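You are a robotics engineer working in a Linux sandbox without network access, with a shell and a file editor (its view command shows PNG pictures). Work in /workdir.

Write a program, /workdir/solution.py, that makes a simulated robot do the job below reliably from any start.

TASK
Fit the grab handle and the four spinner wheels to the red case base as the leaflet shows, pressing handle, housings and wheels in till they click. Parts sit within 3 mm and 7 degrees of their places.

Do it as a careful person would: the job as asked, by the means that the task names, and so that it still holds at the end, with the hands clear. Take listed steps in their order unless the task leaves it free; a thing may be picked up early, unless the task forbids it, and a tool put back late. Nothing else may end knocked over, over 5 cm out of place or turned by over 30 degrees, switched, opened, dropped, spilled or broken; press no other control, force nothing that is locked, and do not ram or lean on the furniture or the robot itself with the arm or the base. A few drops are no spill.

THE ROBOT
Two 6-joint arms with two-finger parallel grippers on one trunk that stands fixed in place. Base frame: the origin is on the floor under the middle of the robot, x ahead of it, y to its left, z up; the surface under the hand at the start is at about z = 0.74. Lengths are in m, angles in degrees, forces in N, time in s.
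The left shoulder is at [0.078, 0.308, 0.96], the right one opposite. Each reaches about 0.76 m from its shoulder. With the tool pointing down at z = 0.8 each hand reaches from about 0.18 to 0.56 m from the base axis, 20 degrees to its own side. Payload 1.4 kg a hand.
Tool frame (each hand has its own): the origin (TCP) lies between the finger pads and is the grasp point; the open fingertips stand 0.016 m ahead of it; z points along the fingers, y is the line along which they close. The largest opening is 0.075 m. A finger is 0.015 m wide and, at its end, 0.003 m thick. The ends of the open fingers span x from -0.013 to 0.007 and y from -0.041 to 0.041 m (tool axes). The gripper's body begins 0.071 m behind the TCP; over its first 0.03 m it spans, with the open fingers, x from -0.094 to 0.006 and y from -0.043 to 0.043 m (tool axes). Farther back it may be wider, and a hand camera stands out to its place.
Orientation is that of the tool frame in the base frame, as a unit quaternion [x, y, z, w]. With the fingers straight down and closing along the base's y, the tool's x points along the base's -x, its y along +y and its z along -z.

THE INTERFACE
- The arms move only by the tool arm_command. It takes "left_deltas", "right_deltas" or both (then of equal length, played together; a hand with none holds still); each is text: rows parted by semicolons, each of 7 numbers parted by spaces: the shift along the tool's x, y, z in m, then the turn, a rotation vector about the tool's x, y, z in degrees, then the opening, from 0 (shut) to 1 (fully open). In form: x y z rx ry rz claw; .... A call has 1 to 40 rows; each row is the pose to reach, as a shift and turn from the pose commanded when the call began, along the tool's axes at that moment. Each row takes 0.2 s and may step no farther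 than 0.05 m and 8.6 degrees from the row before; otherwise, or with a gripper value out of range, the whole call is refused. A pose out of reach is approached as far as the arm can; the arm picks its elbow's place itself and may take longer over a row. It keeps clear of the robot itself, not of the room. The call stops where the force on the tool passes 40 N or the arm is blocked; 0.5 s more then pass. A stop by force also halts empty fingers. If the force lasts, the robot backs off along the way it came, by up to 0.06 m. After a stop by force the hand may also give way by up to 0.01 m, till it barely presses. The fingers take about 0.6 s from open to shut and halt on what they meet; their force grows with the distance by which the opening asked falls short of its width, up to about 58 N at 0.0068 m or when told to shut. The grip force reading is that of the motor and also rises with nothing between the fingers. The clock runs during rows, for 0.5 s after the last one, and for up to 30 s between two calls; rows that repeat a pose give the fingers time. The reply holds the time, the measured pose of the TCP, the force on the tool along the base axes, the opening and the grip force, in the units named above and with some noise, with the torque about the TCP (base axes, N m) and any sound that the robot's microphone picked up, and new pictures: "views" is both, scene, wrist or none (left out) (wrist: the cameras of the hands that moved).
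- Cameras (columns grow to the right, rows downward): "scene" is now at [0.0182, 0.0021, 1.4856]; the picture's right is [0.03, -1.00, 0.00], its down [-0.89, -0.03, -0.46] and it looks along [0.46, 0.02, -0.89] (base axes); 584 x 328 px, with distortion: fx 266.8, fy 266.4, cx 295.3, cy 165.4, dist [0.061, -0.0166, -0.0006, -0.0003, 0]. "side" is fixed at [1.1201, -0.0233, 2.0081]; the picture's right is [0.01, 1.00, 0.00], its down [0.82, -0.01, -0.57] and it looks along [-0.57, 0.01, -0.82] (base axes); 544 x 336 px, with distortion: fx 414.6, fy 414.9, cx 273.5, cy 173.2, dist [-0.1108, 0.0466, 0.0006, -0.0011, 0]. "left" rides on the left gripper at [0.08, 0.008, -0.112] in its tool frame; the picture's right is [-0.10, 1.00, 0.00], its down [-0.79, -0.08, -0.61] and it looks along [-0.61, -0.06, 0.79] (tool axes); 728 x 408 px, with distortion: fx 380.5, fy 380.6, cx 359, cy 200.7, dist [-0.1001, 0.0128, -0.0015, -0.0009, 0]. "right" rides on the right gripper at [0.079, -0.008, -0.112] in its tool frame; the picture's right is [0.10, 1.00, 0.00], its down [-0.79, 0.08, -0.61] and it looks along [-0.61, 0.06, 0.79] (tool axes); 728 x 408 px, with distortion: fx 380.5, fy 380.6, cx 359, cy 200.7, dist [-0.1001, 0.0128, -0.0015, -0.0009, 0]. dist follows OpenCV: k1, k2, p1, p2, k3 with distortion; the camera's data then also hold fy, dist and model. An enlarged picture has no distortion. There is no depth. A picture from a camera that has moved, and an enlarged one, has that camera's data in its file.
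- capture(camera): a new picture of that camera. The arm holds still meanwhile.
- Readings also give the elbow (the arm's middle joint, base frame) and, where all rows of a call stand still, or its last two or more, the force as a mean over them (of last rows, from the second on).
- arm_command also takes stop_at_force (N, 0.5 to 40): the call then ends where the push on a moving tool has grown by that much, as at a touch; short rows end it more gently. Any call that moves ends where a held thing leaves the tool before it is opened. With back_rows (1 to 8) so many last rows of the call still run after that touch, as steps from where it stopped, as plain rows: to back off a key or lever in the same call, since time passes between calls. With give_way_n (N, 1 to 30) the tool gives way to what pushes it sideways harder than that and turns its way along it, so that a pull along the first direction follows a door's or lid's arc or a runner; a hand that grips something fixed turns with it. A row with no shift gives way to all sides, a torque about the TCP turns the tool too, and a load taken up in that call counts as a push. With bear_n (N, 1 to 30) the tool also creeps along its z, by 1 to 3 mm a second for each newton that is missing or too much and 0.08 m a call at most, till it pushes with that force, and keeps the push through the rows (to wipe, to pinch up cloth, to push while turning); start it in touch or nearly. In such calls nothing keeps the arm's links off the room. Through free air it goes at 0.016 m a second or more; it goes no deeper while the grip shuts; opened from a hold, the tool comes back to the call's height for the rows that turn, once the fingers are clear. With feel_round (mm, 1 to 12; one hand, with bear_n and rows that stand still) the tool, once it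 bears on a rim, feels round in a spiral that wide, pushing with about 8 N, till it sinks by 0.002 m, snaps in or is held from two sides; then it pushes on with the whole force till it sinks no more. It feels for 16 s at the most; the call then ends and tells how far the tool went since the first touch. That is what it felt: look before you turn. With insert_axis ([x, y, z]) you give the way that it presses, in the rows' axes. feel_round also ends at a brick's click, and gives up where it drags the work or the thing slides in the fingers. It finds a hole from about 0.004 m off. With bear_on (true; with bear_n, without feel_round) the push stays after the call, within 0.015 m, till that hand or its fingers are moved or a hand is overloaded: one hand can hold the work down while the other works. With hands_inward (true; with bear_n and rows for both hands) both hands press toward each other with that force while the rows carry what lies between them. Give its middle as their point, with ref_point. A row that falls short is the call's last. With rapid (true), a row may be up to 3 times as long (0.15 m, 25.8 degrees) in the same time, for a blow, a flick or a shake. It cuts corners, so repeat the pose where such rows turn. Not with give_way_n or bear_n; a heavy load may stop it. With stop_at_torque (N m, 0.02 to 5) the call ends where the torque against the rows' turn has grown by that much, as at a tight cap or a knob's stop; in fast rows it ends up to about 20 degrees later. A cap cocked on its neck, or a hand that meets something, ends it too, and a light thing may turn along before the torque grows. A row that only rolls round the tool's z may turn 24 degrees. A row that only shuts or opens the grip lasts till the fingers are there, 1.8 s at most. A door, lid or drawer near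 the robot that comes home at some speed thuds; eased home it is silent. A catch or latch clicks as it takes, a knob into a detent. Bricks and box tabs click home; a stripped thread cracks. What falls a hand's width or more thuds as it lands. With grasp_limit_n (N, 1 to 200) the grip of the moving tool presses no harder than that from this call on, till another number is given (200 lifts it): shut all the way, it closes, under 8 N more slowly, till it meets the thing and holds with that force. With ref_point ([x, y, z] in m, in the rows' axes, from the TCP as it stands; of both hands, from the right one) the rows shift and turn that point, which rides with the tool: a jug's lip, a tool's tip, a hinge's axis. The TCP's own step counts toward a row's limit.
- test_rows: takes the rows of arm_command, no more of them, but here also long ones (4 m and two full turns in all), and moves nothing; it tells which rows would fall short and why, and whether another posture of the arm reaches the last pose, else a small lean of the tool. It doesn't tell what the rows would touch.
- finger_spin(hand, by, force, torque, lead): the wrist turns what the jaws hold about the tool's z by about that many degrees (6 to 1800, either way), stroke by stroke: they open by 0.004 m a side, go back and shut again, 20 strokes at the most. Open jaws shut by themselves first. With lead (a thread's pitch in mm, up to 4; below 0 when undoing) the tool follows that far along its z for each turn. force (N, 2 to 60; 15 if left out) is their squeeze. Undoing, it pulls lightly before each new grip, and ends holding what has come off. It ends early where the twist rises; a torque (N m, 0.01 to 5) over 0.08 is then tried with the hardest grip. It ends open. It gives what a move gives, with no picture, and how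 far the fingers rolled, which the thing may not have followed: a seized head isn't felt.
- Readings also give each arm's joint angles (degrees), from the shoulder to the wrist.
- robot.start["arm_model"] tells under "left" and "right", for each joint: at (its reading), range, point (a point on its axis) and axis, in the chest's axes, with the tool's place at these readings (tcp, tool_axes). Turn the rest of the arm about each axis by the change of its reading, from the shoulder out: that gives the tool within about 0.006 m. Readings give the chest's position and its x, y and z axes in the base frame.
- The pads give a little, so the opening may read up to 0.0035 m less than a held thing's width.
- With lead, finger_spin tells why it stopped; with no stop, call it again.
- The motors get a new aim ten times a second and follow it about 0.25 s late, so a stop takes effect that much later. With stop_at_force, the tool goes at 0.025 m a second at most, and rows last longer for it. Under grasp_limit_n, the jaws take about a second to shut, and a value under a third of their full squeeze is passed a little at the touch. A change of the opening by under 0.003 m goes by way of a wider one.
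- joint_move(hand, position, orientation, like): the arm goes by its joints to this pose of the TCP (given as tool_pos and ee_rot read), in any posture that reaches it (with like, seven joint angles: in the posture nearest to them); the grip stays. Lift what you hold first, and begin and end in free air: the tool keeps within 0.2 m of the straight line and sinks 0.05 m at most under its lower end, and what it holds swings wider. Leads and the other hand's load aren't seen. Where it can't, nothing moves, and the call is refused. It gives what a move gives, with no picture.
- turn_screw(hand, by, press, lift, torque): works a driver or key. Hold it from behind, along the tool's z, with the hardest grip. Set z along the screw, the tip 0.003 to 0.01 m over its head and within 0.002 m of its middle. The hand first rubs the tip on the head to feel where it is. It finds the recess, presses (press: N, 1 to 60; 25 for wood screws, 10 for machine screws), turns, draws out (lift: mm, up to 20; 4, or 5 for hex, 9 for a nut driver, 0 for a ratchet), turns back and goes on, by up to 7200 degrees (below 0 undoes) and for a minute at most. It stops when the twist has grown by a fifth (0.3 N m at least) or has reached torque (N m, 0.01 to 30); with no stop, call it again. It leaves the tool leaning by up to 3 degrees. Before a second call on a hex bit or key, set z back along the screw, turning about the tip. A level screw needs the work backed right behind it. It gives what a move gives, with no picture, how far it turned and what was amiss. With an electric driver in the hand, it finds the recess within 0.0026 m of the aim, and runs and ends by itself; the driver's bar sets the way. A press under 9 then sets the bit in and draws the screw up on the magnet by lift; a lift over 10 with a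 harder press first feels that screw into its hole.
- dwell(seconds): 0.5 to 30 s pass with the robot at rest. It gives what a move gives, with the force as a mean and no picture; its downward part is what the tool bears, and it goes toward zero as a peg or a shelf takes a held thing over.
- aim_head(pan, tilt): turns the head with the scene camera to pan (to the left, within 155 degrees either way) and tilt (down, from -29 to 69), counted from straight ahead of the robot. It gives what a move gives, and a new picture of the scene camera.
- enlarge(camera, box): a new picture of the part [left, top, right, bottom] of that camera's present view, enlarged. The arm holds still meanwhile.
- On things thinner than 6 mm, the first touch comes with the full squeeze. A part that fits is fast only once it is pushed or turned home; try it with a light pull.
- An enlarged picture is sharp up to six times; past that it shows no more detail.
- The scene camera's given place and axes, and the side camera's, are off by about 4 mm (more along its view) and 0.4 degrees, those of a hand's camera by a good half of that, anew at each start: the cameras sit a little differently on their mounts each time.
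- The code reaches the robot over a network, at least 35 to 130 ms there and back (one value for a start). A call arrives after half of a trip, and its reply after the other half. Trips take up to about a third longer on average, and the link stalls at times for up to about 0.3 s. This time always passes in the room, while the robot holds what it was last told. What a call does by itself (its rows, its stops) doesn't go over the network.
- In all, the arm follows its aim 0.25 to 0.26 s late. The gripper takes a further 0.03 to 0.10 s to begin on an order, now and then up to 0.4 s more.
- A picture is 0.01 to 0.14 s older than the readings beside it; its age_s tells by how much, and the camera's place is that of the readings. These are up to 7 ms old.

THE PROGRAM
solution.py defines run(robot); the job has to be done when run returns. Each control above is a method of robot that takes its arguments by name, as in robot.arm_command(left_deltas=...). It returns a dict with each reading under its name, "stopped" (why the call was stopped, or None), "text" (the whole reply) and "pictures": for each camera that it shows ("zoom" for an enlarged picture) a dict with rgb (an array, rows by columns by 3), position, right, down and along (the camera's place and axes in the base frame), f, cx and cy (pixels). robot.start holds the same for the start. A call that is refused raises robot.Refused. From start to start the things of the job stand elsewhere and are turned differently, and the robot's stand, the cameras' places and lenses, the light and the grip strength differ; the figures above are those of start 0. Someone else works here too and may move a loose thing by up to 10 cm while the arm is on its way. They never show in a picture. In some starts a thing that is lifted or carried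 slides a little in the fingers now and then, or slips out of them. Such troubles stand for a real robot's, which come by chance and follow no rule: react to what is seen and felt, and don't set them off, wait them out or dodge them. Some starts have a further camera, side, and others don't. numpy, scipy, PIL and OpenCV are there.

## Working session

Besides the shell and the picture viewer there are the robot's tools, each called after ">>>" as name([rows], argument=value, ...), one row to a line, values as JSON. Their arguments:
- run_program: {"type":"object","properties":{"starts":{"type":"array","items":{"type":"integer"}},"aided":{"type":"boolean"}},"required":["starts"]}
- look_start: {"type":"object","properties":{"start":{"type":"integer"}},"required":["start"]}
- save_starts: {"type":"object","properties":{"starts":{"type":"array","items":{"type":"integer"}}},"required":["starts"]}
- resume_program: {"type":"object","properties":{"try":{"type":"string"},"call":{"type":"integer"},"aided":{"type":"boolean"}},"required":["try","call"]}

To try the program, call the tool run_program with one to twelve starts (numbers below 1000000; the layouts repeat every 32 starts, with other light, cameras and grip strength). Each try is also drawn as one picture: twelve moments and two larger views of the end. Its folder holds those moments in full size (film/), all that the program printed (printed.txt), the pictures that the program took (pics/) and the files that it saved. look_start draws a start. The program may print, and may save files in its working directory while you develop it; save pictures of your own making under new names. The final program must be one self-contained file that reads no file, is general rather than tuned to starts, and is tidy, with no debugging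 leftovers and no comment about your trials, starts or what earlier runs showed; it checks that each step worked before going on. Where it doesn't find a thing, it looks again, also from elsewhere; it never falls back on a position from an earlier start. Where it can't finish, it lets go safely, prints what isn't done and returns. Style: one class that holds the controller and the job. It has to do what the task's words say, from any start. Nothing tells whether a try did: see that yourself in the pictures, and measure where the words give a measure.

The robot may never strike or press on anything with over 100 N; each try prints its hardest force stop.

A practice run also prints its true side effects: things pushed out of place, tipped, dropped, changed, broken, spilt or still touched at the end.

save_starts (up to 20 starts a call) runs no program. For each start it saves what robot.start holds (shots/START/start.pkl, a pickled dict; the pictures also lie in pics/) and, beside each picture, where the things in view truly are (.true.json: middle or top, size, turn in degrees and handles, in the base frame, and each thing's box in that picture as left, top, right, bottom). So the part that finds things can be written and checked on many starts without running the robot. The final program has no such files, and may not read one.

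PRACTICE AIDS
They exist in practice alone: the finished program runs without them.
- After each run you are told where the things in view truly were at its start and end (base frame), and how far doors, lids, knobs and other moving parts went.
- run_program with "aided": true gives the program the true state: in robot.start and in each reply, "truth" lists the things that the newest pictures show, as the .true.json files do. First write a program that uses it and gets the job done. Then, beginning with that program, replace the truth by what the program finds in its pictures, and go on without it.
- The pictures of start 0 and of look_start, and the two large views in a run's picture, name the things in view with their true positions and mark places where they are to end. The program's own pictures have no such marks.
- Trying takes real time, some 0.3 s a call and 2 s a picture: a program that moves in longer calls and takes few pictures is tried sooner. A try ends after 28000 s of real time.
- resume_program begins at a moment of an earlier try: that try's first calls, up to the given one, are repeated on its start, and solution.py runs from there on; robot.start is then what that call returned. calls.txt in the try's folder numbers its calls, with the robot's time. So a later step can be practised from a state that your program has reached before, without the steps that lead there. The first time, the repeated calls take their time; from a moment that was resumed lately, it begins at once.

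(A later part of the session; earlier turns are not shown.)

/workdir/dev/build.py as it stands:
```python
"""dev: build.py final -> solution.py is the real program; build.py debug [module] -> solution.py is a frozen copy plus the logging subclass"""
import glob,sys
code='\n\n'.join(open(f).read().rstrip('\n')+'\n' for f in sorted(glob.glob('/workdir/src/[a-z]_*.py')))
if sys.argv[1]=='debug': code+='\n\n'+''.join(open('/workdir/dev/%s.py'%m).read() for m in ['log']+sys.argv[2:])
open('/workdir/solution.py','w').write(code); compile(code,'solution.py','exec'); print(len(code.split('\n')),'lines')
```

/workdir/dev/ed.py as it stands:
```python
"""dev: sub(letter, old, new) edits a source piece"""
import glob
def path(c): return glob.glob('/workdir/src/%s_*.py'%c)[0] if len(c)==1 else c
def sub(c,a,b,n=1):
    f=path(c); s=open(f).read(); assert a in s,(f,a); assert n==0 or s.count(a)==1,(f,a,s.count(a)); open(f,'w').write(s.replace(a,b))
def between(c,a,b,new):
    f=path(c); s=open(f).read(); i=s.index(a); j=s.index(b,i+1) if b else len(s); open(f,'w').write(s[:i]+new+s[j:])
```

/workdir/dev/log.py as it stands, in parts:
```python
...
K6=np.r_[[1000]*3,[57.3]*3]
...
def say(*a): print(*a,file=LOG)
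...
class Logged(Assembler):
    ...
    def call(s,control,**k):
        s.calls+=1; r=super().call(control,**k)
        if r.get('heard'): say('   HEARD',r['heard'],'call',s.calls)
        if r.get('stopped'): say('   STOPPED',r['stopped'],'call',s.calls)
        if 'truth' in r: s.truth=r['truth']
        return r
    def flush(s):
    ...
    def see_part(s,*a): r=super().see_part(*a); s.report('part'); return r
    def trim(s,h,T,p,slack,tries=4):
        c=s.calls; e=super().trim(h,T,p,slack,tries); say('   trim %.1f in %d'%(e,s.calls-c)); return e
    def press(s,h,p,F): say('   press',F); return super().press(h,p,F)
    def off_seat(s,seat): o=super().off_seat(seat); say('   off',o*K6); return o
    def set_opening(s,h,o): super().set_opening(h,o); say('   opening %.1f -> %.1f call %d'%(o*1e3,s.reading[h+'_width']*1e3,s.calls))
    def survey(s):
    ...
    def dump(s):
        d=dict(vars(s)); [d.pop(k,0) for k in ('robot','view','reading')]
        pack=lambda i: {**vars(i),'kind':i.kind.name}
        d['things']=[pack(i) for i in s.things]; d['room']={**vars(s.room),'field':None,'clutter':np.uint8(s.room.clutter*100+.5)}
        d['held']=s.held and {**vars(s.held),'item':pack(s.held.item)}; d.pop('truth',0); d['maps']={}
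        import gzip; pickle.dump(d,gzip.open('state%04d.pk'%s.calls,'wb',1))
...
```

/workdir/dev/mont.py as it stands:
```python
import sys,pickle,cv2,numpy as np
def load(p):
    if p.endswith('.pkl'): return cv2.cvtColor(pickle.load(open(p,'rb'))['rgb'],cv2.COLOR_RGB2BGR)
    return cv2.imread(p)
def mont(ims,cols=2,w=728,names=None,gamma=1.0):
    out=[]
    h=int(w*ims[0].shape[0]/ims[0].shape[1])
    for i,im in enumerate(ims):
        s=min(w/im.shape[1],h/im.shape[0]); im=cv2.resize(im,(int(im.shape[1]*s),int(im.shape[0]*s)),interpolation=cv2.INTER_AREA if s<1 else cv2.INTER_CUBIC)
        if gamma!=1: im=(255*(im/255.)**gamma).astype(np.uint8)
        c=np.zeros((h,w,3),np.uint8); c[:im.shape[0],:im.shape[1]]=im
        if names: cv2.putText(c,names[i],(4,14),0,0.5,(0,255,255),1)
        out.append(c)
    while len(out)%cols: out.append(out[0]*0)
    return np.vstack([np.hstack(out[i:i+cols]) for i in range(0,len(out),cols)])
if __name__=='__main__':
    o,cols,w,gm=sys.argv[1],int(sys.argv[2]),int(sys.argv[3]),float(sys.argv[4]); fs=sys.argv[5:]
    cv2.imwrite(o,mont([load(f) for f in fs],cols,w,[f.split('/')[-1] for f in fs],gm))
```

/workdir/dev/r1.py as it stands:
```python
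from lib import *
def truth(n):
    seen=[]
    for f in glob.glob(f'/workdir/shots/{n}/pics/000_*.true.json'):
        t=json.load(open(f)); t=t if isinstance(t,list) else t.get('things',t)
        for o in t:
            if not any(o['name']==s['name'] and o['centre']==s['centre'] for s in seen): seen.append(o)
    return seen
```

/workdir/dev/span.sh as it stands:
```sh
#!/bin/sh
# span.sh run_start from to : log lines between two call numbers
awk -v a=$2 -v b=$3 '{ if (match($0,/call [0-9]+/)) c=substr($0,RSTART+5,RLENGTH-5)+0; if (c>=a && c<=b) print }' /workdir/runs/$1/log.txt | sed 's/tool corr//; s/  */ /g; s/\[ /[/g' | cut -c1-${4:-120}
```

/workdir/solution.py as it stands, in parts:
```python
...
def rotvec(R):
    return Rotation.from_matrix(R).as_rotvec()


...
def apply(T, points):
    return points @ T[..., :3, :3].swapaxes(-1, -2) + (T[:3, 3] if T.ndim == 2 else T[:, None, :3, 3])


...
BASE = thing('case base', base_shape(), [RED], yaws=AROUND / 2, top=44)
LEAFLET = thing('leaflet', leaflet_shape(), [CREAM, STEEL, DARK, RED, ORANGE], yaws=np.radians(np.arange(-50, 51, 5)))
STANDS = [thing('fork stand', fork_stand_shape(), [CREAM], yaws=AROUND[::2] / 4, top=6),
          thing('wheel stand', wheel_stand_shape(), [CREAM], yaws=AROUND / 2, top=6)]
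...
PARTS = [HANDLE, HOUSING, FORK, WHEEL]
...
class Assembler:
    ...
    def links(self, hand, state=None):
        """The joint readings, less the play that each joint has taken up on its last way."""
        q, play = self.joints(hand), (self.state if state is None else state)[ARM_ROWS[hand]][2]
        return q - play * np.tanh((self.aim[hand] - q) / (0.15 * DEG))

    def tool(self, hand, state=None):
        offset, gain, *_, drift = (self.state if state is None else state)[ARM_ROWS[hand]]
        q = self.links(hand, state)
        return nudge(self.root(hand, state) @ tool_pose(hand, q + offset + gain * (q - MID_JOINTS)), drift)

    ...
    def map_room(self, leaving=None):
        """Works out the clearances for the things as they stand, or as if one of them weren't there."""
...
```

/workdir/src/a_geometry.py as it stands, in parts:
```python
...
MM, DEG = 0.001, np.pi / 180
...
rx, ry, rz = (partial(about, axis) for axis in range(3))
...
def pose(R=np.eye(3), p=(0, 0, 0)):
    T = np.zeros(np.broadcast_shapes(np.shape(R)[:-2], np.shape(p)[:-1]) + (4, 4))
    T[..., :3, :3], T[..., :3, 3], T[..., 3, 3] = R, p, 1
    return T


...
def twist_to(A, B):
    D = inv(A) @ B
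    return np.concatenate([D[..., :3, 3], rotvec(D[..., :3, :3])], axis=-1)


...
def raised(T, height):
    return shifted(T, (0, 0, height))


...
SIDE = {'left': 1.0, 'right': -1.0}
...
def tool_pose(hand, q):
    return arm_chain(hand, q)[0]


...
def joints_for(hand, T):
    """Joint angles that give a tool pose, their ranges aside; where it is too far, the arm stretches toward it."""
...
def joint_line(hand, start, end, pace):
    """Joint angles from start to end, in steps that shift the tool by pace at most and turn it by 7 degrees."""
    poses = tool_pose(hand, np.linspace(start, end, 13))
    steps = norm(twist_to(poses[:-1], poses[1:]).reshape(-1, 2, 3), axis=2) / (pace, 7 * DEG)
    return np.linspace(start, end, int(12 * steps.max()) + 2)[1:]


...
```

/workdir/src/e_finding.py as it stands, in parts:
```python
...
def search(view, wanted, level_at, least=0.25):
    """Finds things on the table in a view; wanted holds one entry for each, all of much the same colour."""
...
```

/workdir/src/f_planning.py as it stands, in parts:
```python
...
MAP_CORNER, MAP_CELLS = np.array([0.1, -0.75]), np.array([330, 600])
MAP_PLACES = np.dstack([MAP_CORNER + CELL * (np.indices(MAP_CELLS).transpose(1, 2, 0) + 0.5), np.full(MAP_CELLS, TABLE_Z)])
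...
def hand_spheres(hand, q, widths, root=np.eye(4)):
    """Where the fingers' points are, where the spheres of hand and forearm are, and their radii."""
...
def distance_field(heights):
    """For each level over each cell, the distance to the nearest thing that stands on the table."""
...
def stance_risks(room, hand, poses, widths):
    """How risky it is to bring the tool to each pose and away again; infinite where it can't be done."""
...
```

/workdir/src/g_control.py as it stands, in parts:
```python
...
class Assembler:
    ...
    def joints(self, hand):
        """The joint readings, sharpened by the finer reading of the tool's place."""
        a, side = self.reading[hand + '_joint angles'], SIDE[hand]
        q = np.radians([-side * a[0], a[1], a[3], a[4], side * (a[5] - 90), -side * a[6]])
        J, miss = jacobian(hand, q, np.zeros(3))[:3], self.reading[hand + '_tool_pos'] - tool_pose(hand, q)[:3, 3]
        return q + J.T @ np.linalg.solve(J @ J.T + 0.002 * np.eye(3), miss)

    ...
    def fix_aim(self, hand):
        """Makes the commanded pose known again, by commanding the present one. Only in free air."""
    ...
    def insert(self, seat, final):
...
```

```bash
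cd /workdir && grep -l "snap, snap" runs/014*/log.txt; grep "snap, snap" runs/014*/log.txt; cat > dev/before.py <<'E'
"""dev: before.py run_start pattern -> the last look before each matching setback"""
import sys,re
L=open('/workdir/runs/%s/log.txt'%sys.argv[1]).read().split('\n'); out=[]
for i,l in enumerate(L):
    if l.startswith('SETBACK') and re.search(sys.argv[2],l):
        j=max(k for k in range(i) if L[k].startswith(' look')); out.append('/workdir/runs/%s/%s.jpg'%(sys.argv[1],L[j].split()[1]))
        print(l.split()[2],L[j].split()[1],' ; '.join(re.sub(r'\s+',' ',x)[:44] for x in L[j+1:i]),file=sys.stderr)
print(' '.join(out))
E
python3 dev/mont.py /tmp/m.png 3 520 1 $(python3 dev/before.py 014_start7 "fork isn't|get at") $(python3 dev/before.py 014_start8 "fork isn't")
```

```text
runs/014_start1/log.txt
runs/014_start1/log.txt:   HEARD snap, snap call 622254 w060  part 0.41 n227 [-0.1 1.5 -4.8 -3.5 1.8 3.1]
376 w091  part 0.28 n234 [-0.6 -2.4 -5.7 -7. 3.8 1.5]
587 w138  part 0.15 n223 [ 6.9 -10.4 1.7 1.3 0.4 -2. 
601 w140  part 0.15 n236 [ 3.4 -7.7 8.2 4.7 -3.4 1.7]
620 w143  part 0.50 n192 [ 3. 1.4 0.6 -0.1 -2.2 -1.2] ;  trim 5.4 in 2
634 w145  part 0.15 n231 [ 5.7 -10.8 3.1 1.3 0.3 2.1]
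648 w147  part 0.24 n146 [ 1. -9.9 2.5 2. 3. 3.5]
727 w164  part 0.44 n197 [-1.1 -0.5 -2. -0.3 -0.9 -1. ;  trim 4.7 in 2
452 w111  base 0.52 n541 tool corr [ 0.7 0.7 -0.1 0.  ;  part 0.39 n199 [-0.3 -1.7 2.6 -0.7 -0.2 -0.
```

View /tmp/m.png

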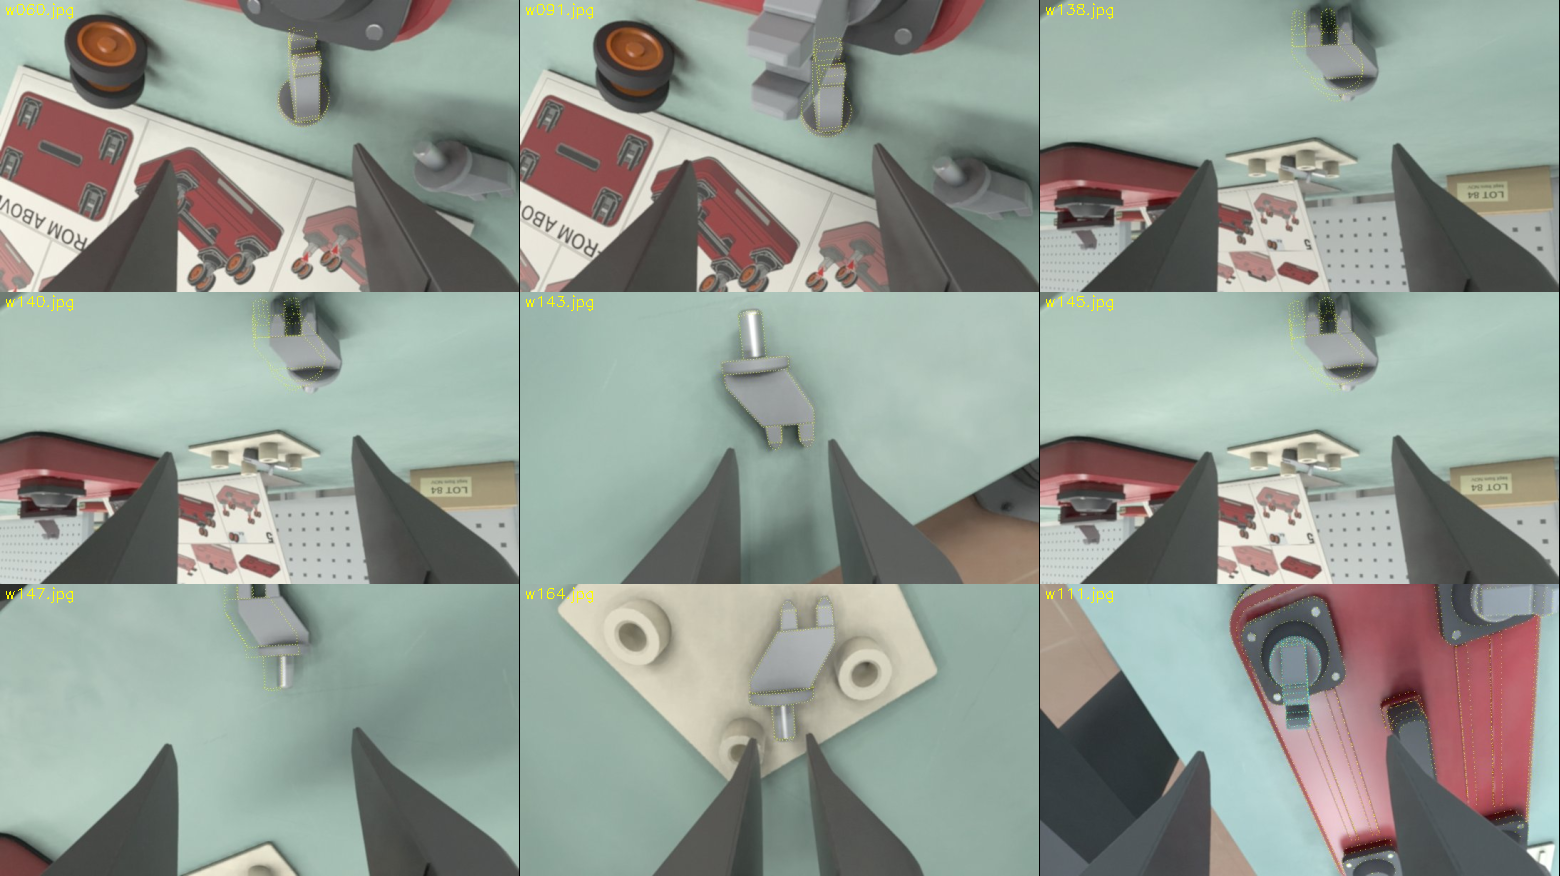

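```bash
cd /workdir && dev/span.sh 014_start6 33 42; python3 dev/mont.py /tmp/m.png 3 520 1 runs/014_start6/w009.jpg $(python3 dev/before.py 014_start6 "get at") runs/014_start6/s008.jpg $(python3 dev/before.py 014_start5 "get at") $(python3 dev/before.py 014_start8 "get at") $(python3 dev/before.py 014_start4 "make out") runs/014_start1/w141.jpg
```

```text
SURVEY s008 call 33 clock 51 real 66 cpu 15 (+1.6) missing [] ba0.53 le0.77 st0.68 st0.58 ho0.66 ho0.62 ho0.61 ho0.57 wh
PLAN RESCUE skew 20 wheel fork left (0.677 0.130 0.754) up 68 risk 44.7 tilt 29 cpu 7.0
 look w009 call 35 left [-16 64 43 49 13 -103]
 part 0.48 n166 [-1. -0.7 -3.5 -1.2 -0.6 -0.7]
 grip w29.2 open 45.1 tilt 29 [-5.6 -9.6 5.5]
 look w010 call 37 left [-15 66 52 38 12 -104]
 part 0.50 n188 [0.6 -0.2 -0.1 0.1 0.2 0.1]
 trim 8.6 in 2
SETBACK call 40 RuntimeError: can't get at the wheel fork
 opening 52.8 -> 53.0 call 4240 w010  part 0.50 n188 [ 0.6 -0.2 -0.1 0.1 0.2 0.1] ;  trim 8.6 in 2
361 w090  part 0.51 n240 [ 0.2 -1.2 -0.1 -0.2 0. 0. ] ;  trim 13.4 in 2
380 w093  part 0.42 n269 [ 0.3 -0.3 -0.6 -0.2 0.4 0.3 ;  trim 13.1 in 2
588 w139  part 0.51 n512 [-0.4 0.4 0.4 0.1 -0.1 -0. ] ;  trim 5.7 in 2
81 w020  part 0.64 n360 [ 1.1 -0.4 -0.1 -0. -0.1 0.1 ;  trim 15.3 in 2
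699 w174  held 0.00 n0 [-0. 0. 0. -0. -0. -0.] | 0.00
```

View /tmp/m.png

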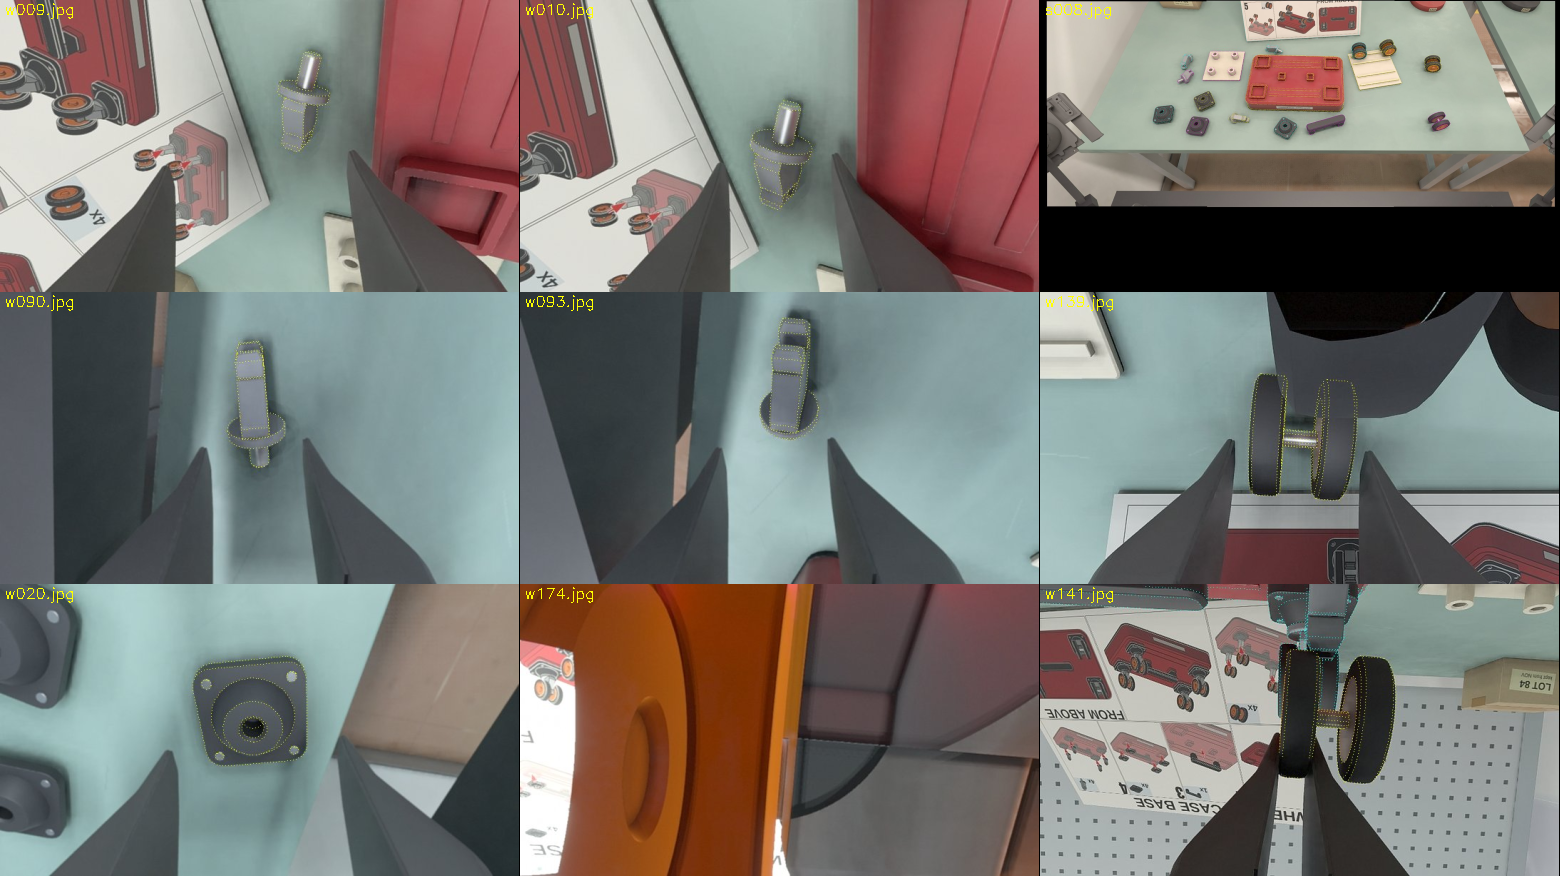

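```bash
cd /workdir && dev/span.sh 014_start8 72 82; dev/span.sh 014_start5 354 362; dev/span.sh 014_start5 581 589; cat > dev/probe1.py <<'E'
def run(robot):
    s=Assembler(robot); r=robot.start
    print(r['text'][:900])
    for hand in ('left',):
        print(np.round(s.joints(hand)/DEG,1))
        t=robot.test_rows(**{hand+'_deltas':';'.join('0 0 %.3f 0 0 0 0.9'%z for z in (0.002,0.005,0.01,0.02,0.03))})
        print(t['text'][:1200])
E
python3 dev/build.py debug probe1
```

```text
SURVEY s018 call 74 clock 94 real 119 cpu 21 (+1.7) missing [] ba0.51 le0.75 st0.68 st0.66 ho0.65 ho0.62 ho0.60 ho0.59 w
PLAN skew 0 swivel housing left (0.256 0.339 0.749) up 0 risk 2.5 tilt 0 cpu 0.2
 look w019 call 76 left [24 -7 146 40 -2 -83]
 part 0.66 n328 [1.5 0.5 -0.1 0.6 -0.3 -0.3]
 grip w54.0 open 68.0 tilt 1 [-0. 0. 12.]
 look w020 call 78 left [25 -2 149 32 -1 -83]
 part 0.64 n360 [1.1 -0.4 -0.1 -0. -0.1 0.1]
 trim 15.3 in 2
SETBACK call 81 RuntimeError: can't get at the swivel housing
SURVEY s088 call 354 clock 440 real 490 cpu 64 (+2.1) missing [] ba0.55 le0.78 st0.66 st0.66 wh0.47 wh0.46 wh0.44 wh0.44
PLAN skew 0 wheel fork left (0.204 0.194 0.755) up 70 risk 9.9 tilt 20 cpu 6.8
 look w089 call 356 left [-51 23 120 57 10 29]
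 part 0.53 n213 [-0.4 2.6 4.9 1.5 -0.5 0.9]
 grip w29.2 open 39.2 tilt 22 [0. -9. 2.5]
 look w090 call 358 left [-50 26 125 51 10 30]
 part 0.51 n240 [0.2 -1.2 -0.1 -0.2 0. 0. ]
 trim 13.4 in 2
SETBACK call 361 RuntimeError: can't get at the wheel fork
SURVEY s137 call 581 clock 738 real 816 cpu 121 (+2.0) missing [] ba0.54 le0.78 st0.67 st0.65 wh0.42 wh0.45
PLAN skew 0 twin wheel right (0.514 -0.199 0.765) up 26 risk 2.9 tilt 4 cpu 0.4
 look w138 call 583 right [12 54 56 65 -2 19]
 part 0.57 n382 [-1.5 -3.5 -0.8 -2.9 0.1 0.1]
 grip w38.6 open 52.6 tilt 7 [0. 0. 0.]
 look w139 call 585 right [11 55 67 49 -2 18]
 part 0.51 n512 [-0.4 0.4 0.4 0.1 -0.1 -0. ]
 trim 5.7 in 2
SETBACK call 588 RuntimeError: can't get at the twin wheel
1831 lines
```

>>> resume_program(try="014_start8", call=81)

```text
start 8: the program ran to its end; ended at 105 s after 1 calls; force stops 0; side effects: none; picture: runs/015_start8/film.png
truly, at the start (base frame, m): red case base middle [0.405, 0.022, 0.767], turned -89.0 degrees; wheel fork middle [0.365, 0.214, 0.754], turned 173.0 degrees; wheel fork middle [0.544, 0.107, 0.753], turned -146.0 degrees; wheel fork middle [0.529, 0.429, 0.754], turned 58.0 degrees; wheel fork middle [0.338, 0.51, 0.754], turned -35.0 degrees; swivel housing middle [0.253, 0.335, 0.754], turned 106.0 degrees; twin wheel middle [0.635, -0.167, 0.765], turned 85.0 degrees; swivel housing middle [0.384, 0.414, 0.754], turned 174.0 degrees; twin wheel middle [0.312, -0.383, 0.765], turned 42.0 degrees; swivel housing middle [0.298, 0.229, 0.754], turned -85.0 degrees; twin wheel middle [0.319, -0.178, 0.765], turned -59.0 degrees; swivel housing middle [0.368, 0.318, 0.754], turned 74.0 degrees; twin wheel middle [0.321, -0.296, 0.765], turned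 10.0 degrees; grab handle middle [0.419, -0.41, 0.758], turned -165.0 degrees; wheel stand middle [0.475, -0.25, 0.745], turned -90.0 degrees; fork stand middle [0.5, 0.305, 0.752], turned -90.0 degrees
truly, at the end (base frame, m): red case base middle [0.405, 0.022, 0.767], turned -89.0 degrees; wheel fork middle [0.365, 0.214, 0.754], turned 173.0 degrees; wheel fork middle [0.544, 0.107, 0.753], turned -146.0 degrees; wheel fork middle [0.529, 0.429, 0.754], turned 58.0 degrees; wheel fork middle [0.338, 0.51, 0.754], turned -35.0 degrees; swivel housing middle [0.253, 0.335, 0.754], turned 106.0 degrees; twin wheel middle [0.635, -0.167, 0.765], turned 85.0 degrees; swivel housing middle [0.384, 0.414, 0.754], turned 174.0 degrees; twin wheel middle [0.312, -0.383, 0.765], turned 42.0 degrees; swivel housing middle [0.298, 0.229, 0.754], turned -85.0 degrees; twin wheel middle [0.319, -0.178, 0.765], turned -59.0 degrees; swivel housing middle [0.368, 0.318, 0.754], turned 74.0 degrees; twin wheel middle [0.321, -0.296, 0.765], turned 10.0 degrees; grab handle middle [0.405, 0.022, 0.803], turned -89.0 degrees; fork stand middle [0.5, 0.305, 0.752], turned -90.0 degrees; wheel stand middle [0.475, -0.25, 0.745], turned -90.0 degrees
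clock: 105.1
left_tool_pos: [0.2503, 0.3361, 0.7837]
left_ee_rot: [0.806, -0.592, 0.01, 0.007]
left_contact_force: [1.0, -0.2, 1.4]
left_ft_torque: [-0.01, 0.02, -0.03]
left_width: 0.068
left_grasp_force: 0.0
left_joint angles: [-25.0, 4.5, 0.0, 151.7, 23.9, 88.6, 82.3]
left_elbow: [0.0969, 0.3187, 1.223]
right_tool_pos: [0.2241, -0.4719, 0.9789]
right_ee_rot: [0.361, 0.87, -0.145, 0.303]
right_contact_force: [-0.4, 0.7, 0.0]
right_ft_torque: [0.02, 0.01, -0.01]
right_width: 0.0291
right_grasp_force: 0.1
right_joint angles: [-44.8, -35.1, 0.0, 135.0, 40.8, 92.1, -0.4]
right_elbow: [-0.0333, -0.2059, 1.1744]
left joints allow a turn about the tool's z of: [210.0, 0.0]
chest position: [0.0001, 0.0001, 0.9599]
chest axes: [[1.0, 0.0, 0.0], [0.0, 1.0, 0.0], [0.0, 0.0, 1.0]]
head pan, tilt: [0.1, 55.9]
[ 25.    4.6 151.7  23.9  -1.4 -82.3]
left hand would fall short: row 5 (row 5: the arm would meet the robot's body; short by 0.01 m and 0.0 degrees; no clear posture reaches the last pose from here; it does with the tool turned by [-14.0, -4.0, 0.0] degrees about the base axes)
```

```bash
cd /workdir && cat > dev/probe1.py <<'E'
def run(robot):
    s=Assembler(robot); r=robot.start
    print([k for k in r if not k.startswith(('left_','right_'))]); print([l for l in r['text'].split('\n') if not l.startswith(('left_','right_','chest'))], r['left_tool_pos'])
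    hand='left'; s.fix_aim(hand); now=tool_pose(hand,s.aim[hand])
    def reach(poses):
        tw=twist_to(now,poses); t=robot.test_rows(**{hand+'_deltas':';'.join(' '.join('%.5f'%v for v in np.r_[x[:3],x[3:]/DEG,0.9]) for x in tw)})
        return t
    t=reach(np.array([raised(now,-z) for z in np.arange(1,12)*0.004])); print({k:v for k,v in t.items() if k!='pictures'})
E
python3 dev/build.py debug probe1
```

```text
1832 lines
```

>>> resume_program(try="014_start8", call=79)

```text
start 8: the program ran to its end; ended at 104 s after 2 calls; force stops 0; side effects: none; picture: runs/016_start8/film.png
truly, at the start (base frame, m): red case base middle [0.405, 0.022, 0.767], turned -89.0 degrees; wheel fork middle [0.365, 0.214, 0.754], turned 173.0 degrees; wheel fork middle [0.544, 0.107, 0.753], turned -146.0 degrees; wheel fork middle [0.529, 0.429, 0.754], turned 58.0 degrees; wheel fork middle [0.338, 0.51, 0.754], turned -35.0 degrees; swivel housing middle [0.253, 0.335, 0.754], turned 106.0 degrees; twin wheel middle [0.635, -0.167, 0.765], turned 85.0 degrees; swivel housing middle [0.384, 0.414, 0.754], turned 174.0 degrees; twin wheel middle [0.312, -0.383, 0.765], turned 42.0 degrees; swivel housing middle [0.298, 0.229, 0.754], turned -85.0 degrees; twin wheel middle [0.319, -0.178, 0.765], turned -59.0 degrees; swivel housing middle [0.368, 0.318, 0.754], turned 74.0 degrees; twin wheel middle [0.321, -0.296, 0.765], turned 10.0 degrees; grab handle middle [0.419, -0.41, 0.758], turned -165.0 degrees; wheel stand middle [0.475, -0.25, 0.745], turned -90.0 degrees; fork stand middle [0.5, 0.305, 0.752], turned -90.0 degrees
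truly, at the end (base frame, m): red case base middle [0.405, 0.022, 0.767], turned -89.0 degrees; wheel fork middle [0.365, 0.214, 0.754], turned 173.0 degrees; wheel fork middle [0.544, 0.107, 0.753], turned -146.0 degrees; wheel fork middle [0.529, 0.429, 0.754], turned 58.0 degrees; wheel fork middle [0.338, 0.51, 0.754], turned -35.0 degrees; swivel housing middle [0.253, 0.335, 0.754], turned 106.0 degrees; twin wheel middle [0.635, -0.167, 0.765], turned 85.0 degrees; swivel housing middle [0.384, 0.414, 0.754], turned 174.0 degrees; twin wheel middle [0.312, -0.383, 0.765], turned 42.0 degrees; swivel housing middle [0.298, 0.229, 0.754], turned -85.0 degrees; twin wheel middle [0.319, -0.178, 0.765], turned -59.0 degrees; swivel housing middle [0.368, 0.318, 0.754], turned 74.0 degrees; twin wheel middle [0.321, -0.296, 0.765], turned 10.0 degrees; grab handle middle [0.405, 0.022, 0.803], turned -89.0 degrees; fork stand middle [0.5, 0.305, 0.752], turned -90.0 degrees; wheel stand middle [0.475, -0.25, 0.745], turned -90.0 degrees
['stopped', 'text', 'clock', "left joints allow a turn about the tool's z of", 'chest position', 'chest axes', 'head pan, tilt', 'pictures', 'arm_model']
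['clock: 103.5', "left joints allow a turn about the tool's z of: [210.0, 0.0]", 'head pan, tilt: [0.1, 55.9]'] [0.2519, 0.3368, 0.7864]
{'stopped': None, 'text': 'every row is in reach', 'every row is in reach': ''}
```

```bash
cd /workdir && PYTHONPATH=dev python3 - <<'E'
from ed import *
sub('dev/log.py','''    def trim(s,h,T,p,slack,tries=4):
        c=s.calls; e=super().trim(h,T,p,slack,tries); say('   trim %.1f in %d'%(e,s.calls-c)); return e''','''    def trim(s,h,T,p,slack,tries=4):
        c=s.calls; e=super().trim(h,T,p,slack,tries); now=s.tool(h)
        say('   trim %.1f in %d'%(e,s.calls-c),*([np.r_[apply(now,p)-apply(T,p),rotvec(now[:3,:3]@T[:3,:3].T)]*K6,'lag',(s.aim[h]-s.joints(h))/DEG,s.reading[h+'_contact_force']] if e>3 else [])); return e
    def follow(s,h,goals):
        super().follow(h,goals); print(s.calls,h[0],*np.round(np.r_[goals[-1],s.aim[h],s.joints(h),s.links(h)]/DEG,2),file=TRACE)''')
sub('dev/log.py',"FITS=[]\n","FITS=[]; TRACE=open('trace.txt','a',buffering=1)\n")
sub('dev/log.py',"        if 'truth' in r: s.truth=r['truth']\n","""        for l in r['text'].split('\\n'):
            if not l.startswith(('left_','right_','chest','clock','head pan','heard','stopped')) and 'allow a turn' not in l and control=='arm_command': say('   TEXT call',s.calls,l[:200])
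""")
E
cat > dev/resume.sh <<'E'
#!/bin/sh
# resume.sh run_start call [moves] : solution.py goes on from that dumped survey
cat > /workdir/dev/resume.py <<X
import gzip
class Resumed(Logged):
    def prepare(s): pass
def run(robot):
    global MOST_MOVES
    MOST_MOVES=${3:-69}+1
    s=Resumed(robot); d=pickle.load(gzip.open('/workdir/runs/$1/state%04d.pk'%$2)); KN={k.name:k for k in PARTS+STANDS+[BASE,LEAFLET]}
    room=s.room; vars(s).update(d); un=lambda i: Record(**{**i,'kind':KN[i['kind']]})
    s.things=[un(i) for i in d['things']]; s.room=Record(**{**vars(room),**d['room'],'clutter':np.float32(d['room']['clutter'])/100})
    if d['held']: s.held=Record(**{**d['held'],'item':un(d['held']['item'])})
    s.map_room(); s.run()
X
python3 /workdir/dev/build.py debug resume
E
chmod +x dev/resume.sh; dev/resume.sh 014_start8 74 1
```

```text
1839 lines
```

>>> resume_program(try="014_start8", call=74)

```text
start 8: the program ran to its end; ended at 134 s after 31 calls; force stops 0; side effects: none; picture: runs/017_start8/film.png
truly, at the start (base frame, m): red case base middle [0.405, 0.022, 0.767], turned -89.0 degrees; wheel fork middle [0.365, 0.214, 0.754], turned 173.0 degrees; wheel fork middle [0.544, 0.107, 0.753], turned -146.0 degrees; wheel fork middle [0.529, 0.429, 0.754], turned 58.0 degrees; wheel fork middle [0.338, 0.51, 0.754], turned -35.0 degrees; swivel housing middle [0.253, 0.335, 0.754], turned 106.0 degrees; twin wheel middle [0.635, -0.167, 0.765], turned 85.0 degrees; swivel housing middle [0.384, 0.414, 0.754], turned 174.0 degrees; twin wheel middle [0.312, -0.383, 0.765], turned 42.0 degrees; swivel housing middle [0.298, 0.229, 0.754], turned -85.0 degrees; twin wheel middle [0.319, -0.178, 0.765], turned -59.0 degrees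; swivel housing middle [0.368, 0.318, 0.754], turned 74.0 degrees; twin wheel middle [0.321, -0.296, 0.765], turned 10.0 degrees; grab handle middle [0.419, -0.41, 0.758], turned -165.0 degrees; wheel stand middle [0.475, -0.25, 0.745], turned -90.0 degrees; fork stand middle [0.5, 0.305, 0.752], turned -90.0 degrees
truly, at the end (base frame, m): red case base middle [0.405, 0.022, 0.767], turned -89.0 degrees; wheel fork middle [0.365, 0.214, 0.754], turned 173.0 degrees; wheel fork middle [0.544, 0.107, 0.753], turned -146.0 degrees; wheel fork middle [0.529, 0.429, 0.754], turned 58.0 degrees; wheel fork middle [0.338, 0.51, 0.754], turned -35.0 degrees; swivel housing middle [0.349, -0.091, 0.798], turned -89.0 degrees; twin wheel middle [0.635, -0.167, 0.765], turned 85.0 degrees; swivel housing middle [0.384, 0.414, 0.754], turned 174.0 degrees; twin wheel middle [0.312, -0.383, 0.765], turned 42.0 degrees; swivel housing middle [0.298, 0.229, 0.754], turned -85.0 degrees; twin wheel middle [0.319, -0.178, 0.765], turned -59.0 degrees; swivel housing middle [0.368, 0.318, 0.754], turned 74.0 degrees; twin wheel middle [0.321, -0.296, 0.765], turned 10.0 degrees; grab handle middle [0.405, 0.022, 0.803], turned -89.0 degrees; fork stand middle [0.5, 0.305, 0.752], turned -90.0 degrees; wheel stand middle [0.475, -0.25, 0.745], turned -90.0 degrees
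Not fitted: 3 x swivel housing, 4 x wheel fork, 4 x twin wheel
```

```bash
cd /workdir && dev/span.sh 017_start8 0 999 220 | head -20; head -8 runs/017_start8/trace.txt
```

```text
SURVEY s019 call 80 clock 95 real 57 cpu 3 (+1.4) missing [] ba0.52 le0.74 st0.67 st0.66 ho0.65 ho0.62 ho0.59 ho0.59 wh0.46 wh0.44 wh0.43 wh0.40 fo0.46 fo0.43 fo0.40 fo0.39
PLAN skew 0 swivel housing left (0.256 0.339 0.749) up 0 risk 2.8 tilt 15 cpu 0.3
 look w020 call 82 left [9 -7 145 43 13 -98]
 part 0.60 n320 [2.9 1.1 0.4 0.6 -0.5 -0.1]
 grip w54.0 open 68.0 tilt 15 [-2.1 0. 11.7]
 look w021 call 84 left [10 4 151 28 13 -98]
 part 0.56 n352 [0.4 -1.4 -0.5 0.1 0.1 0. ]
 trim 0.5 in 0
 opening 0.0 -> 53.1 call 86
 look w022 call 89 left [12 -2 148 36 13 -96]
 held 0.55 n354 [-0.6 0.6 0.8 -0.2 0.2 0.5]
STATION (0.353 -0.087 0.793) seat final onward 2.3 tilt 15 call 89
 look w023 call 92 left [-54 47 66 53 -10 34]
 held 0.59 n353 [0.1 -0. -0. -0.2 -0.2 -0. ]
 base 0.52 n806 [1.7 3.5 0.3 0. 0.6 0.2]
 look w024 call 94 left [-54 48 70 47 -10 33]
 held 0.60 n354 [0.1 -0. -0. -0.1 -0. -0.1]
 base 0.51 n709 [-0.1 -0.2 0.4 -0. -0.3 0.1]
 trim 0.7 in 0
 look w025 call 96 left [-54 49 71 45 -10 33]
81 l 8.95 -7.13 145.12 43.1 12.87 -98.66 8.53 -6.5 145.87 43.54 13.23 -99.12 9.12 -6.86 145.39 43.17 12.71 -98.49 9.23 -6.86 145.39 43.18 12.73 -98.47
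83 l 9.3 3.23 150.49 27.86 13.27 -98.17 9.74 3.79 151.17 27.15 13.66 -97.75 9.57 3.53 150.6 27.67 13.08 -98.1 9.48 3.53 150.6 27.67 13.09 -98.12
85 l 11.52 9.59 152.36 19.07 13.22 -95.88 11.93 10.08 153.02 18.41 13.6 -95.49 11.69 9.71 152.3 19.3 13.09 -96.0 11.58 9.71 152.3 19.29 13.1 -96.02
87 l 11.61 3.2 150.45 27.66 13.1 -95.99 11.13 2.56 149.92 28.08 12.79 -96.49 11.23 3.17 150.4 27.82 13.03 -96.3 11.3 3.17 150.4 27.83 13.01 -96.28
88 l 11.64 -2.34 147.9 35.74 13.1 -95.96 12.04 -2.96 147.39 36.12 13.5 -95.53 11.75 -2.38 147.91 35.88 13.24 -95.8 11.64 -2.38 147.91 35.89 13.25 -95.82
91 l -53.1 47.31 64.5 54.11 -10.26 34.32 -53.57 47.76 65.17 53.39 -10.58 34.76 -53.52 46.71 65.51 53.4 -10.31 34.3 -53.48 46.71 65.51 53.4 -10.32 34.28
93 l -53.53 48.23 69.64 47.6 -10.17 33.67 -53.97 48.83 70.31 46.88 -9.79 33.17 -53.85 48.02 70.04 47.43 -9.92 33.19 -53.76 48.02 70.04 47.42 -9.93 33.19
95 l -53.61 49.04 70.68 45.52 -9.88 33.55 -53.17 49.7 71.26 44.85 -9.41 34.0 -53.53 48.77 71.23 44.95 -9.71 33.49 -53.68 48.77 71.23 44.94 -9.77 33.47
```

```bash
cd /workdir && cat > dev/probe1.py <<'E'
def run(robot):
    s=Assembler(robot); hand='left'; s.fix_aim(hand); rng=np.random.default_rng(1)
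    h=np.zeros(MAP_CELLS,np.float32); h[(MAP_PLACES[..., 0] < 0.155) & (np.abs(MAP_PLACES[..., 1]) < 0.425)] = 0.14
    room=Record(field=distance_field(h),roots={k:np.eye(4) for k in SIDE},mishaps=[])
    s.follow(hand,joint_line(hand,s.joints(hand),joints_for(hand,pose(ry(np.pi),(0.33,0.22,0.9))),0.04)); now=tool_pose(hand,s.aim[hand])
    n=6000; a=rng.uniform(0,6.28,n)
    T=pose(rz(a)@ry(rng.uniform(0,60,n)*DEG)@rz(-a+rng.uniform(-3.14,3.14,n))@ry(np.pi),np.c_[rng.uniform(.17,.31,n),rng.uniform(-.15,.55,n),rng.uniform(.755,.78,n)])
    T=T[np.isfinite(stance_risks(room,hand,T,np.full(n,.04)))][:500]; out=[]
    for P in T:
        tw=twist_to(now,np.array([raised(P,0.08),P]))
        try: t=robot.test_rows(**{hand+'_deltas':';'.join(' '.join('%.5f'%v for v in np.r_[x[:3],x[3:]/DEG,0.6]) for x in tw)})['text']
        except robot.Refused as e: t='REFUSED '+str(e)
        out.append((P,t))
    pickle.dump(out,open('reach.pk','wb'))
E
python3 dev/build.py debug probe1
```

```text
1842 lines
```

>>> resume_program(try="014_start8", call=74)

```text
start 8: the program ran to its end; ended at 136 s after 502 calls; force stops 0; side effects: none; picture: runs/018_start8/film.png
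truly, at the start (base frame, m): red case base middle [0.405, 0.022, 0.767], turned -89.0 degrees; wheel fork middle [0.365, 0.214, 0.754], turned 173.0 degrees; wheel fork middle [0.544, 0.107, 0.753], turned -146.0 degrees; wheel fork middle [0.529, 0.429, 0.754], turned 58.0 degrees; wheel fork middle [0.338, 0.51, 0.754], turned -35.0 degrees; swivel housing middle [0.253, 0.335, 0.754], turned 106.0 degrees; twin wheel middle [0.635, -0.167, 0.765], turned 85.0 degrees; swivel housing middle [0.384, 0.414, 0.754], turned 174.0 degrees; twin wheel middle [0.312, -0.383, 0.765], turned 42.0 degrees; swivel housing middle [0.298, 0.229, 0.754], turned -85.0 degrees; twin wheel middle [0.319, -0.178, 0.765], turned -59.0 degrees; swivel housing middle [0.368, 0.318, 0.754], turned 74.0 degrees; twin wheel middle [0.321, -0.296, 0.765], turned 10.0 degrees; grab handle middle [0.419, -0.41, 0.758], turned -165.0 degrees; wheel stand middle [0.475, -0.25, 0.745], turned -90.0 degrees; fork stand middle [0.5, 0.305, 0.752], turned -90.0 degrees
truly, at the end (base frame, m): red case base middle [0.405, 0.022, 0.767], turned -89.0 degrees; wheel fork middle [0.365, 0.214, 0.754], turned 173.0 degrees; wheel fork middle [0.544, 0.107, 0.753], turned -146.0 degrees; wheel fork middle [0.529, 0.429, 0.754], turned 58.0 degrees; wheel fork middle [0.338, 0.51, 0.754], turned -35.0 degrees; swivel housing middle [0.253, 0.335, 0.754], turned 106.0 degrees; twin wheel middle [0.635, -0.167, 0.765], turned 85.0 degrees; swivel housing middle [0.384, 0.414, 0.754], turned 174.0 degrees; twin wheel middle [0.312, -0.383, 0.765], turned 42.0 degrees; swivel housing middle [0.298, 0.229, 0.754], turned -85.0 degrees; twin wheel middle [0.319, -0.178, 0.765], turned -59.0 degrees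; swivel housing middle [0.368, 0.318, 0.754], turned 74.0 degrees; twin wheel middle [0.321, -0.296, 0.765], turned 10.0 degrees; grab handle middle [0.405, 0.022, 0.803], turned -89.0 degrees; fork stand middle [0.5, 0.305, 0.752], turned -90.0 degrees; leaflet middle [0.692, 0.133, 0.873], turned -92.0 degrees
```

```bash
cd /workdir && cat > /tmp/rc.py <<'E'
import sys,re; sys.path.insert(0,'/workdir/dev')
from lib2 import *
from collections import Counter
np.set_printoptions(precision=0,suppress=True,linewidth=200)
D=pickle.load(open('/workdir/runs/018_start8/reach.pk','rb'))
print(Counter(re.sub(r'[-\d.]+','#',t)[:110] for _,t in D).most_common(8))
T=np.array([p for p,_ in D]); bad=np.array(['row 2:' in t for _,t in D]); q=joints_for('left',T)
f,sp,r=hand_spheres('left',q,np.full(len(q),.045))
def boxd(P): 
    d=np.stack([P[...,0]-.155,np.abs(P[...,1])-.425,P[...,2]-.88],-1); return norm(np.maximum(d,0),axis=-1)
plate=np.minimum((boxd(sp)-r).min(1),boxd(f).min(1))
def cyl(P): return norm(np.stack([np.maximum(norm(P[...,:2]-(.06,.3),axis=-1),0),np.maximum(P[...,2]-.99,0)],-1),axis=-1)
sh=(cyl(sp[:,:-5])-r[:-5]).min(1)
for i in np.flatnonzero(bad)[:45]: print(T[i,:3,3]*1e3,q[i]/DEG,'plate %.0f sh %.0f'%(plate[i]*1e3,sh[i]*1e3),re.findall(r'row 2: (.{25,45}?);',D[i][1]),re.findall(r'short by (\S+)',D[i][1])[-1])
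print('ok plate pct',np.percentile(plate[~bad]*1e3,[0,2,5,10,25]),'sh',np.percentile(sh[~bad]*1e3,[0,2,5,10,25]),bad.sum(),len(bad))
E
python3 /tmp/rc.py
```

```text
[('every row is in reach', 443), ("left hand would fall short: row # (row #: the arm would meet the robot's body; short by # m and # degrees; no ", 34), ("left hand would fall short: row #, # (row #: the arm would meet the robot's body; short by # m and # degrees; ", 21), ("left hand would fall short: row # (row #: the arm would meet the robot's body; short by # m and # degrees; ano", 2)]
[220.  35. 777.] [-57.  45.  94.  62. -17.  73.] plate 2 sh 281 ["the arm would meet the robot's body"] 0.009
[265.  39. 764.] [-59.  31. 120.  33.  -0. 109.] plate 12 sh 255 ["the arm would meet the robot's body"] 0.038
[255. -26. 767.] [-54.  32. 116.  22. -25.  86.] plate 15 sh 310 ["the arm would meet the robot's body"] 0.014
[190. -68. 773.] [-57.  63.  67.  67. -39.  23.] plate 3 sh 303 ["the arm would meet the robot's body"] 0.075
[208.  87. 759.] [-56.  32. 121.  34.  -6.  30.] plate 9 sh 188 ["the arm would meet the robot's body"] 0.08
[250. 372. 771.] [ 30.   1. 161.   6.   3. -81.] plate 5 sh 129 ["the arm would meet the robot's body"] 0.05
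[218. 159. 759.] [-44.  11. 152.   7.  -7.  38.] plate 7 sh 132 ["the arm would meet the robot's body"] 0.074
[225. 431. 765.] [ 40.  10. 150.  11.   8. -44.] plate 16 sh 131 ["the arm would meet the robot's body"] 0.049
[244. 349. 758.] [ 32.  15. 150.  19.  -4. -75.] plate 12 sh 141 ["the arm would meet the robot's body"] 0.056
[229.  40. 762.] [-57.  18. 145. -10.  -9.  34.] plate 8 sh 187 ["the arm would meet the robot's body"] 0.063
[275. 164. 779.] [-43.   7. 154.   4.   1.  92.] plate 5 sh 165 ["the arm would meet the robot's body"] 0.048
[177. 234. 777.] [ -1.  37. 133.  50. -35.  58.] plate 0 sh 116 ["the arm would meet the robot's body"] 0.065
[210. 238. 770.] [-26.  11. 150.  22.  -5.  34.] plate 5 sh 104 ["the arm would meet the robot's body"] 0.055
[211. -92. 779.] [ -63.   35.  109.   26.    1. -104.] plate 1 sh 335 ["the arm would meet the robot's body"] 0.045
[247. 260. 776.] [  -3.   -5.  165.   10.    5. -105.] plate 12 sh 107 ["the arm would meet the robot's body"] 0.044
[210. 212. 777.] [-15.   2. 157.  17.  -3. -61.] plate 1 sh 116 ["the arm would meet the robot's body"] 0.046
[259. 268. 770.] [-39.  36. 131.  46.  21.  88.] plate 13 sh 144 ["the arm would meet the robot's body"] 0.046
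[218. -37. 777.] [-68.  46.  89.  47.   2.  15.] plate 9 sh 277 ["the arm would meet the robot's body"] 0.052
[230. 366. 773.] [-15.  33. 138.  43.  24.  98.] plate 9 sh 106 ["the arm would meet the robot's body"] 0.038
[274.  51. 776.] [-63.  31. 119.  26.  15.  58.] plate 11 sh 270 ["the arm would meet the robot's body"] 0.057
[221. -35. 775.] [-71.  50.  84.  53.  11.  15.] plate 5 sh 284 ["the arm would meet the robot's body"] 0.062
[252. -19. 766.] [-65.  42.  99.  41.  -0.  59.] plate 3 sh 321 ["the arm would meet the robot's body"] 0.045
[211. 336. 764.] [  4.   4. 159.  16.  -5.  63.] plate 1 sh 101 ["the arm would meet the robot's body"] 0.068
[273.   1. 761.] [-63.  40. 105.  37.   4.  76.] plate 12 sh 315 ["the arm would meet the robot's body"] 0.051
[258.  91. 759.] [-52.  34. 116.  43.  -6.  87.] plate 15 sh 250 ["the arm would meet the robot's body"] 0.026
[207.  70. 777.] [-55.  24. 125.  29. -11.  29.] plate 7 sh 184 ["the arm would meet the robot's body"] 0.075
[218. 134. 779.] [ -37.   12.  143.   30.    2. -108.] plate 13 sh 157 ["the arm would meet the robot's body"] 0.034
[242. -13. 758.] [-57.  44.  96.  52. -21.  99.] plate 15 sh 319 ["the arm would meet the robot's body"] 0.008
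[198. 355. 769.] [ 28.  33. 130.  54. -20.  88.] plate 13 sh 136 ["the arm would meet the robot's body"] 0.081
[203. 454. 773.] [ 63.  30. 127.  49.  -5. -93.] plate 22 sh 174 ["the arm would meet the robot's body"] 0.06
[221. 254. 776.] [-28.  -6. 164.  12.  -2.  65.] plate 1 sh 105 ["the arm would meet the robot's body"] 0.059
[222. 343. 772.] [-10.  13. 151.  30.   9.  94.] plate 5 sh 108 ["the arm would meet the robot's body"] 0.046
[238. 431. 776.] [ 29.   0. 161.   6.  -6.  97.] plate 16 sh 133 ["the arm would meet the robot's body"] 0.039
[245. -85. 761.] [-61.  33. 132. -30. -18.  34.] plate 14 sh 290 ["the arm would meet the robot's body"] 0.023
[240. 375. 759.] [  6.   8. 160.  10.   5. 108.] plate 13 sh 109 ["the arm would meet the robot's body"] 0.058
[270. -75. 763.] [-67.  47.  89.  45.   1. 100.] plate 12 sh 363 ["the arm would meet the robot's body"] 0.041
ok plate pct [ 0.  0.  2.  8. 23.] sh [ 43.  97. 119. 133. 155.] 36 500
```

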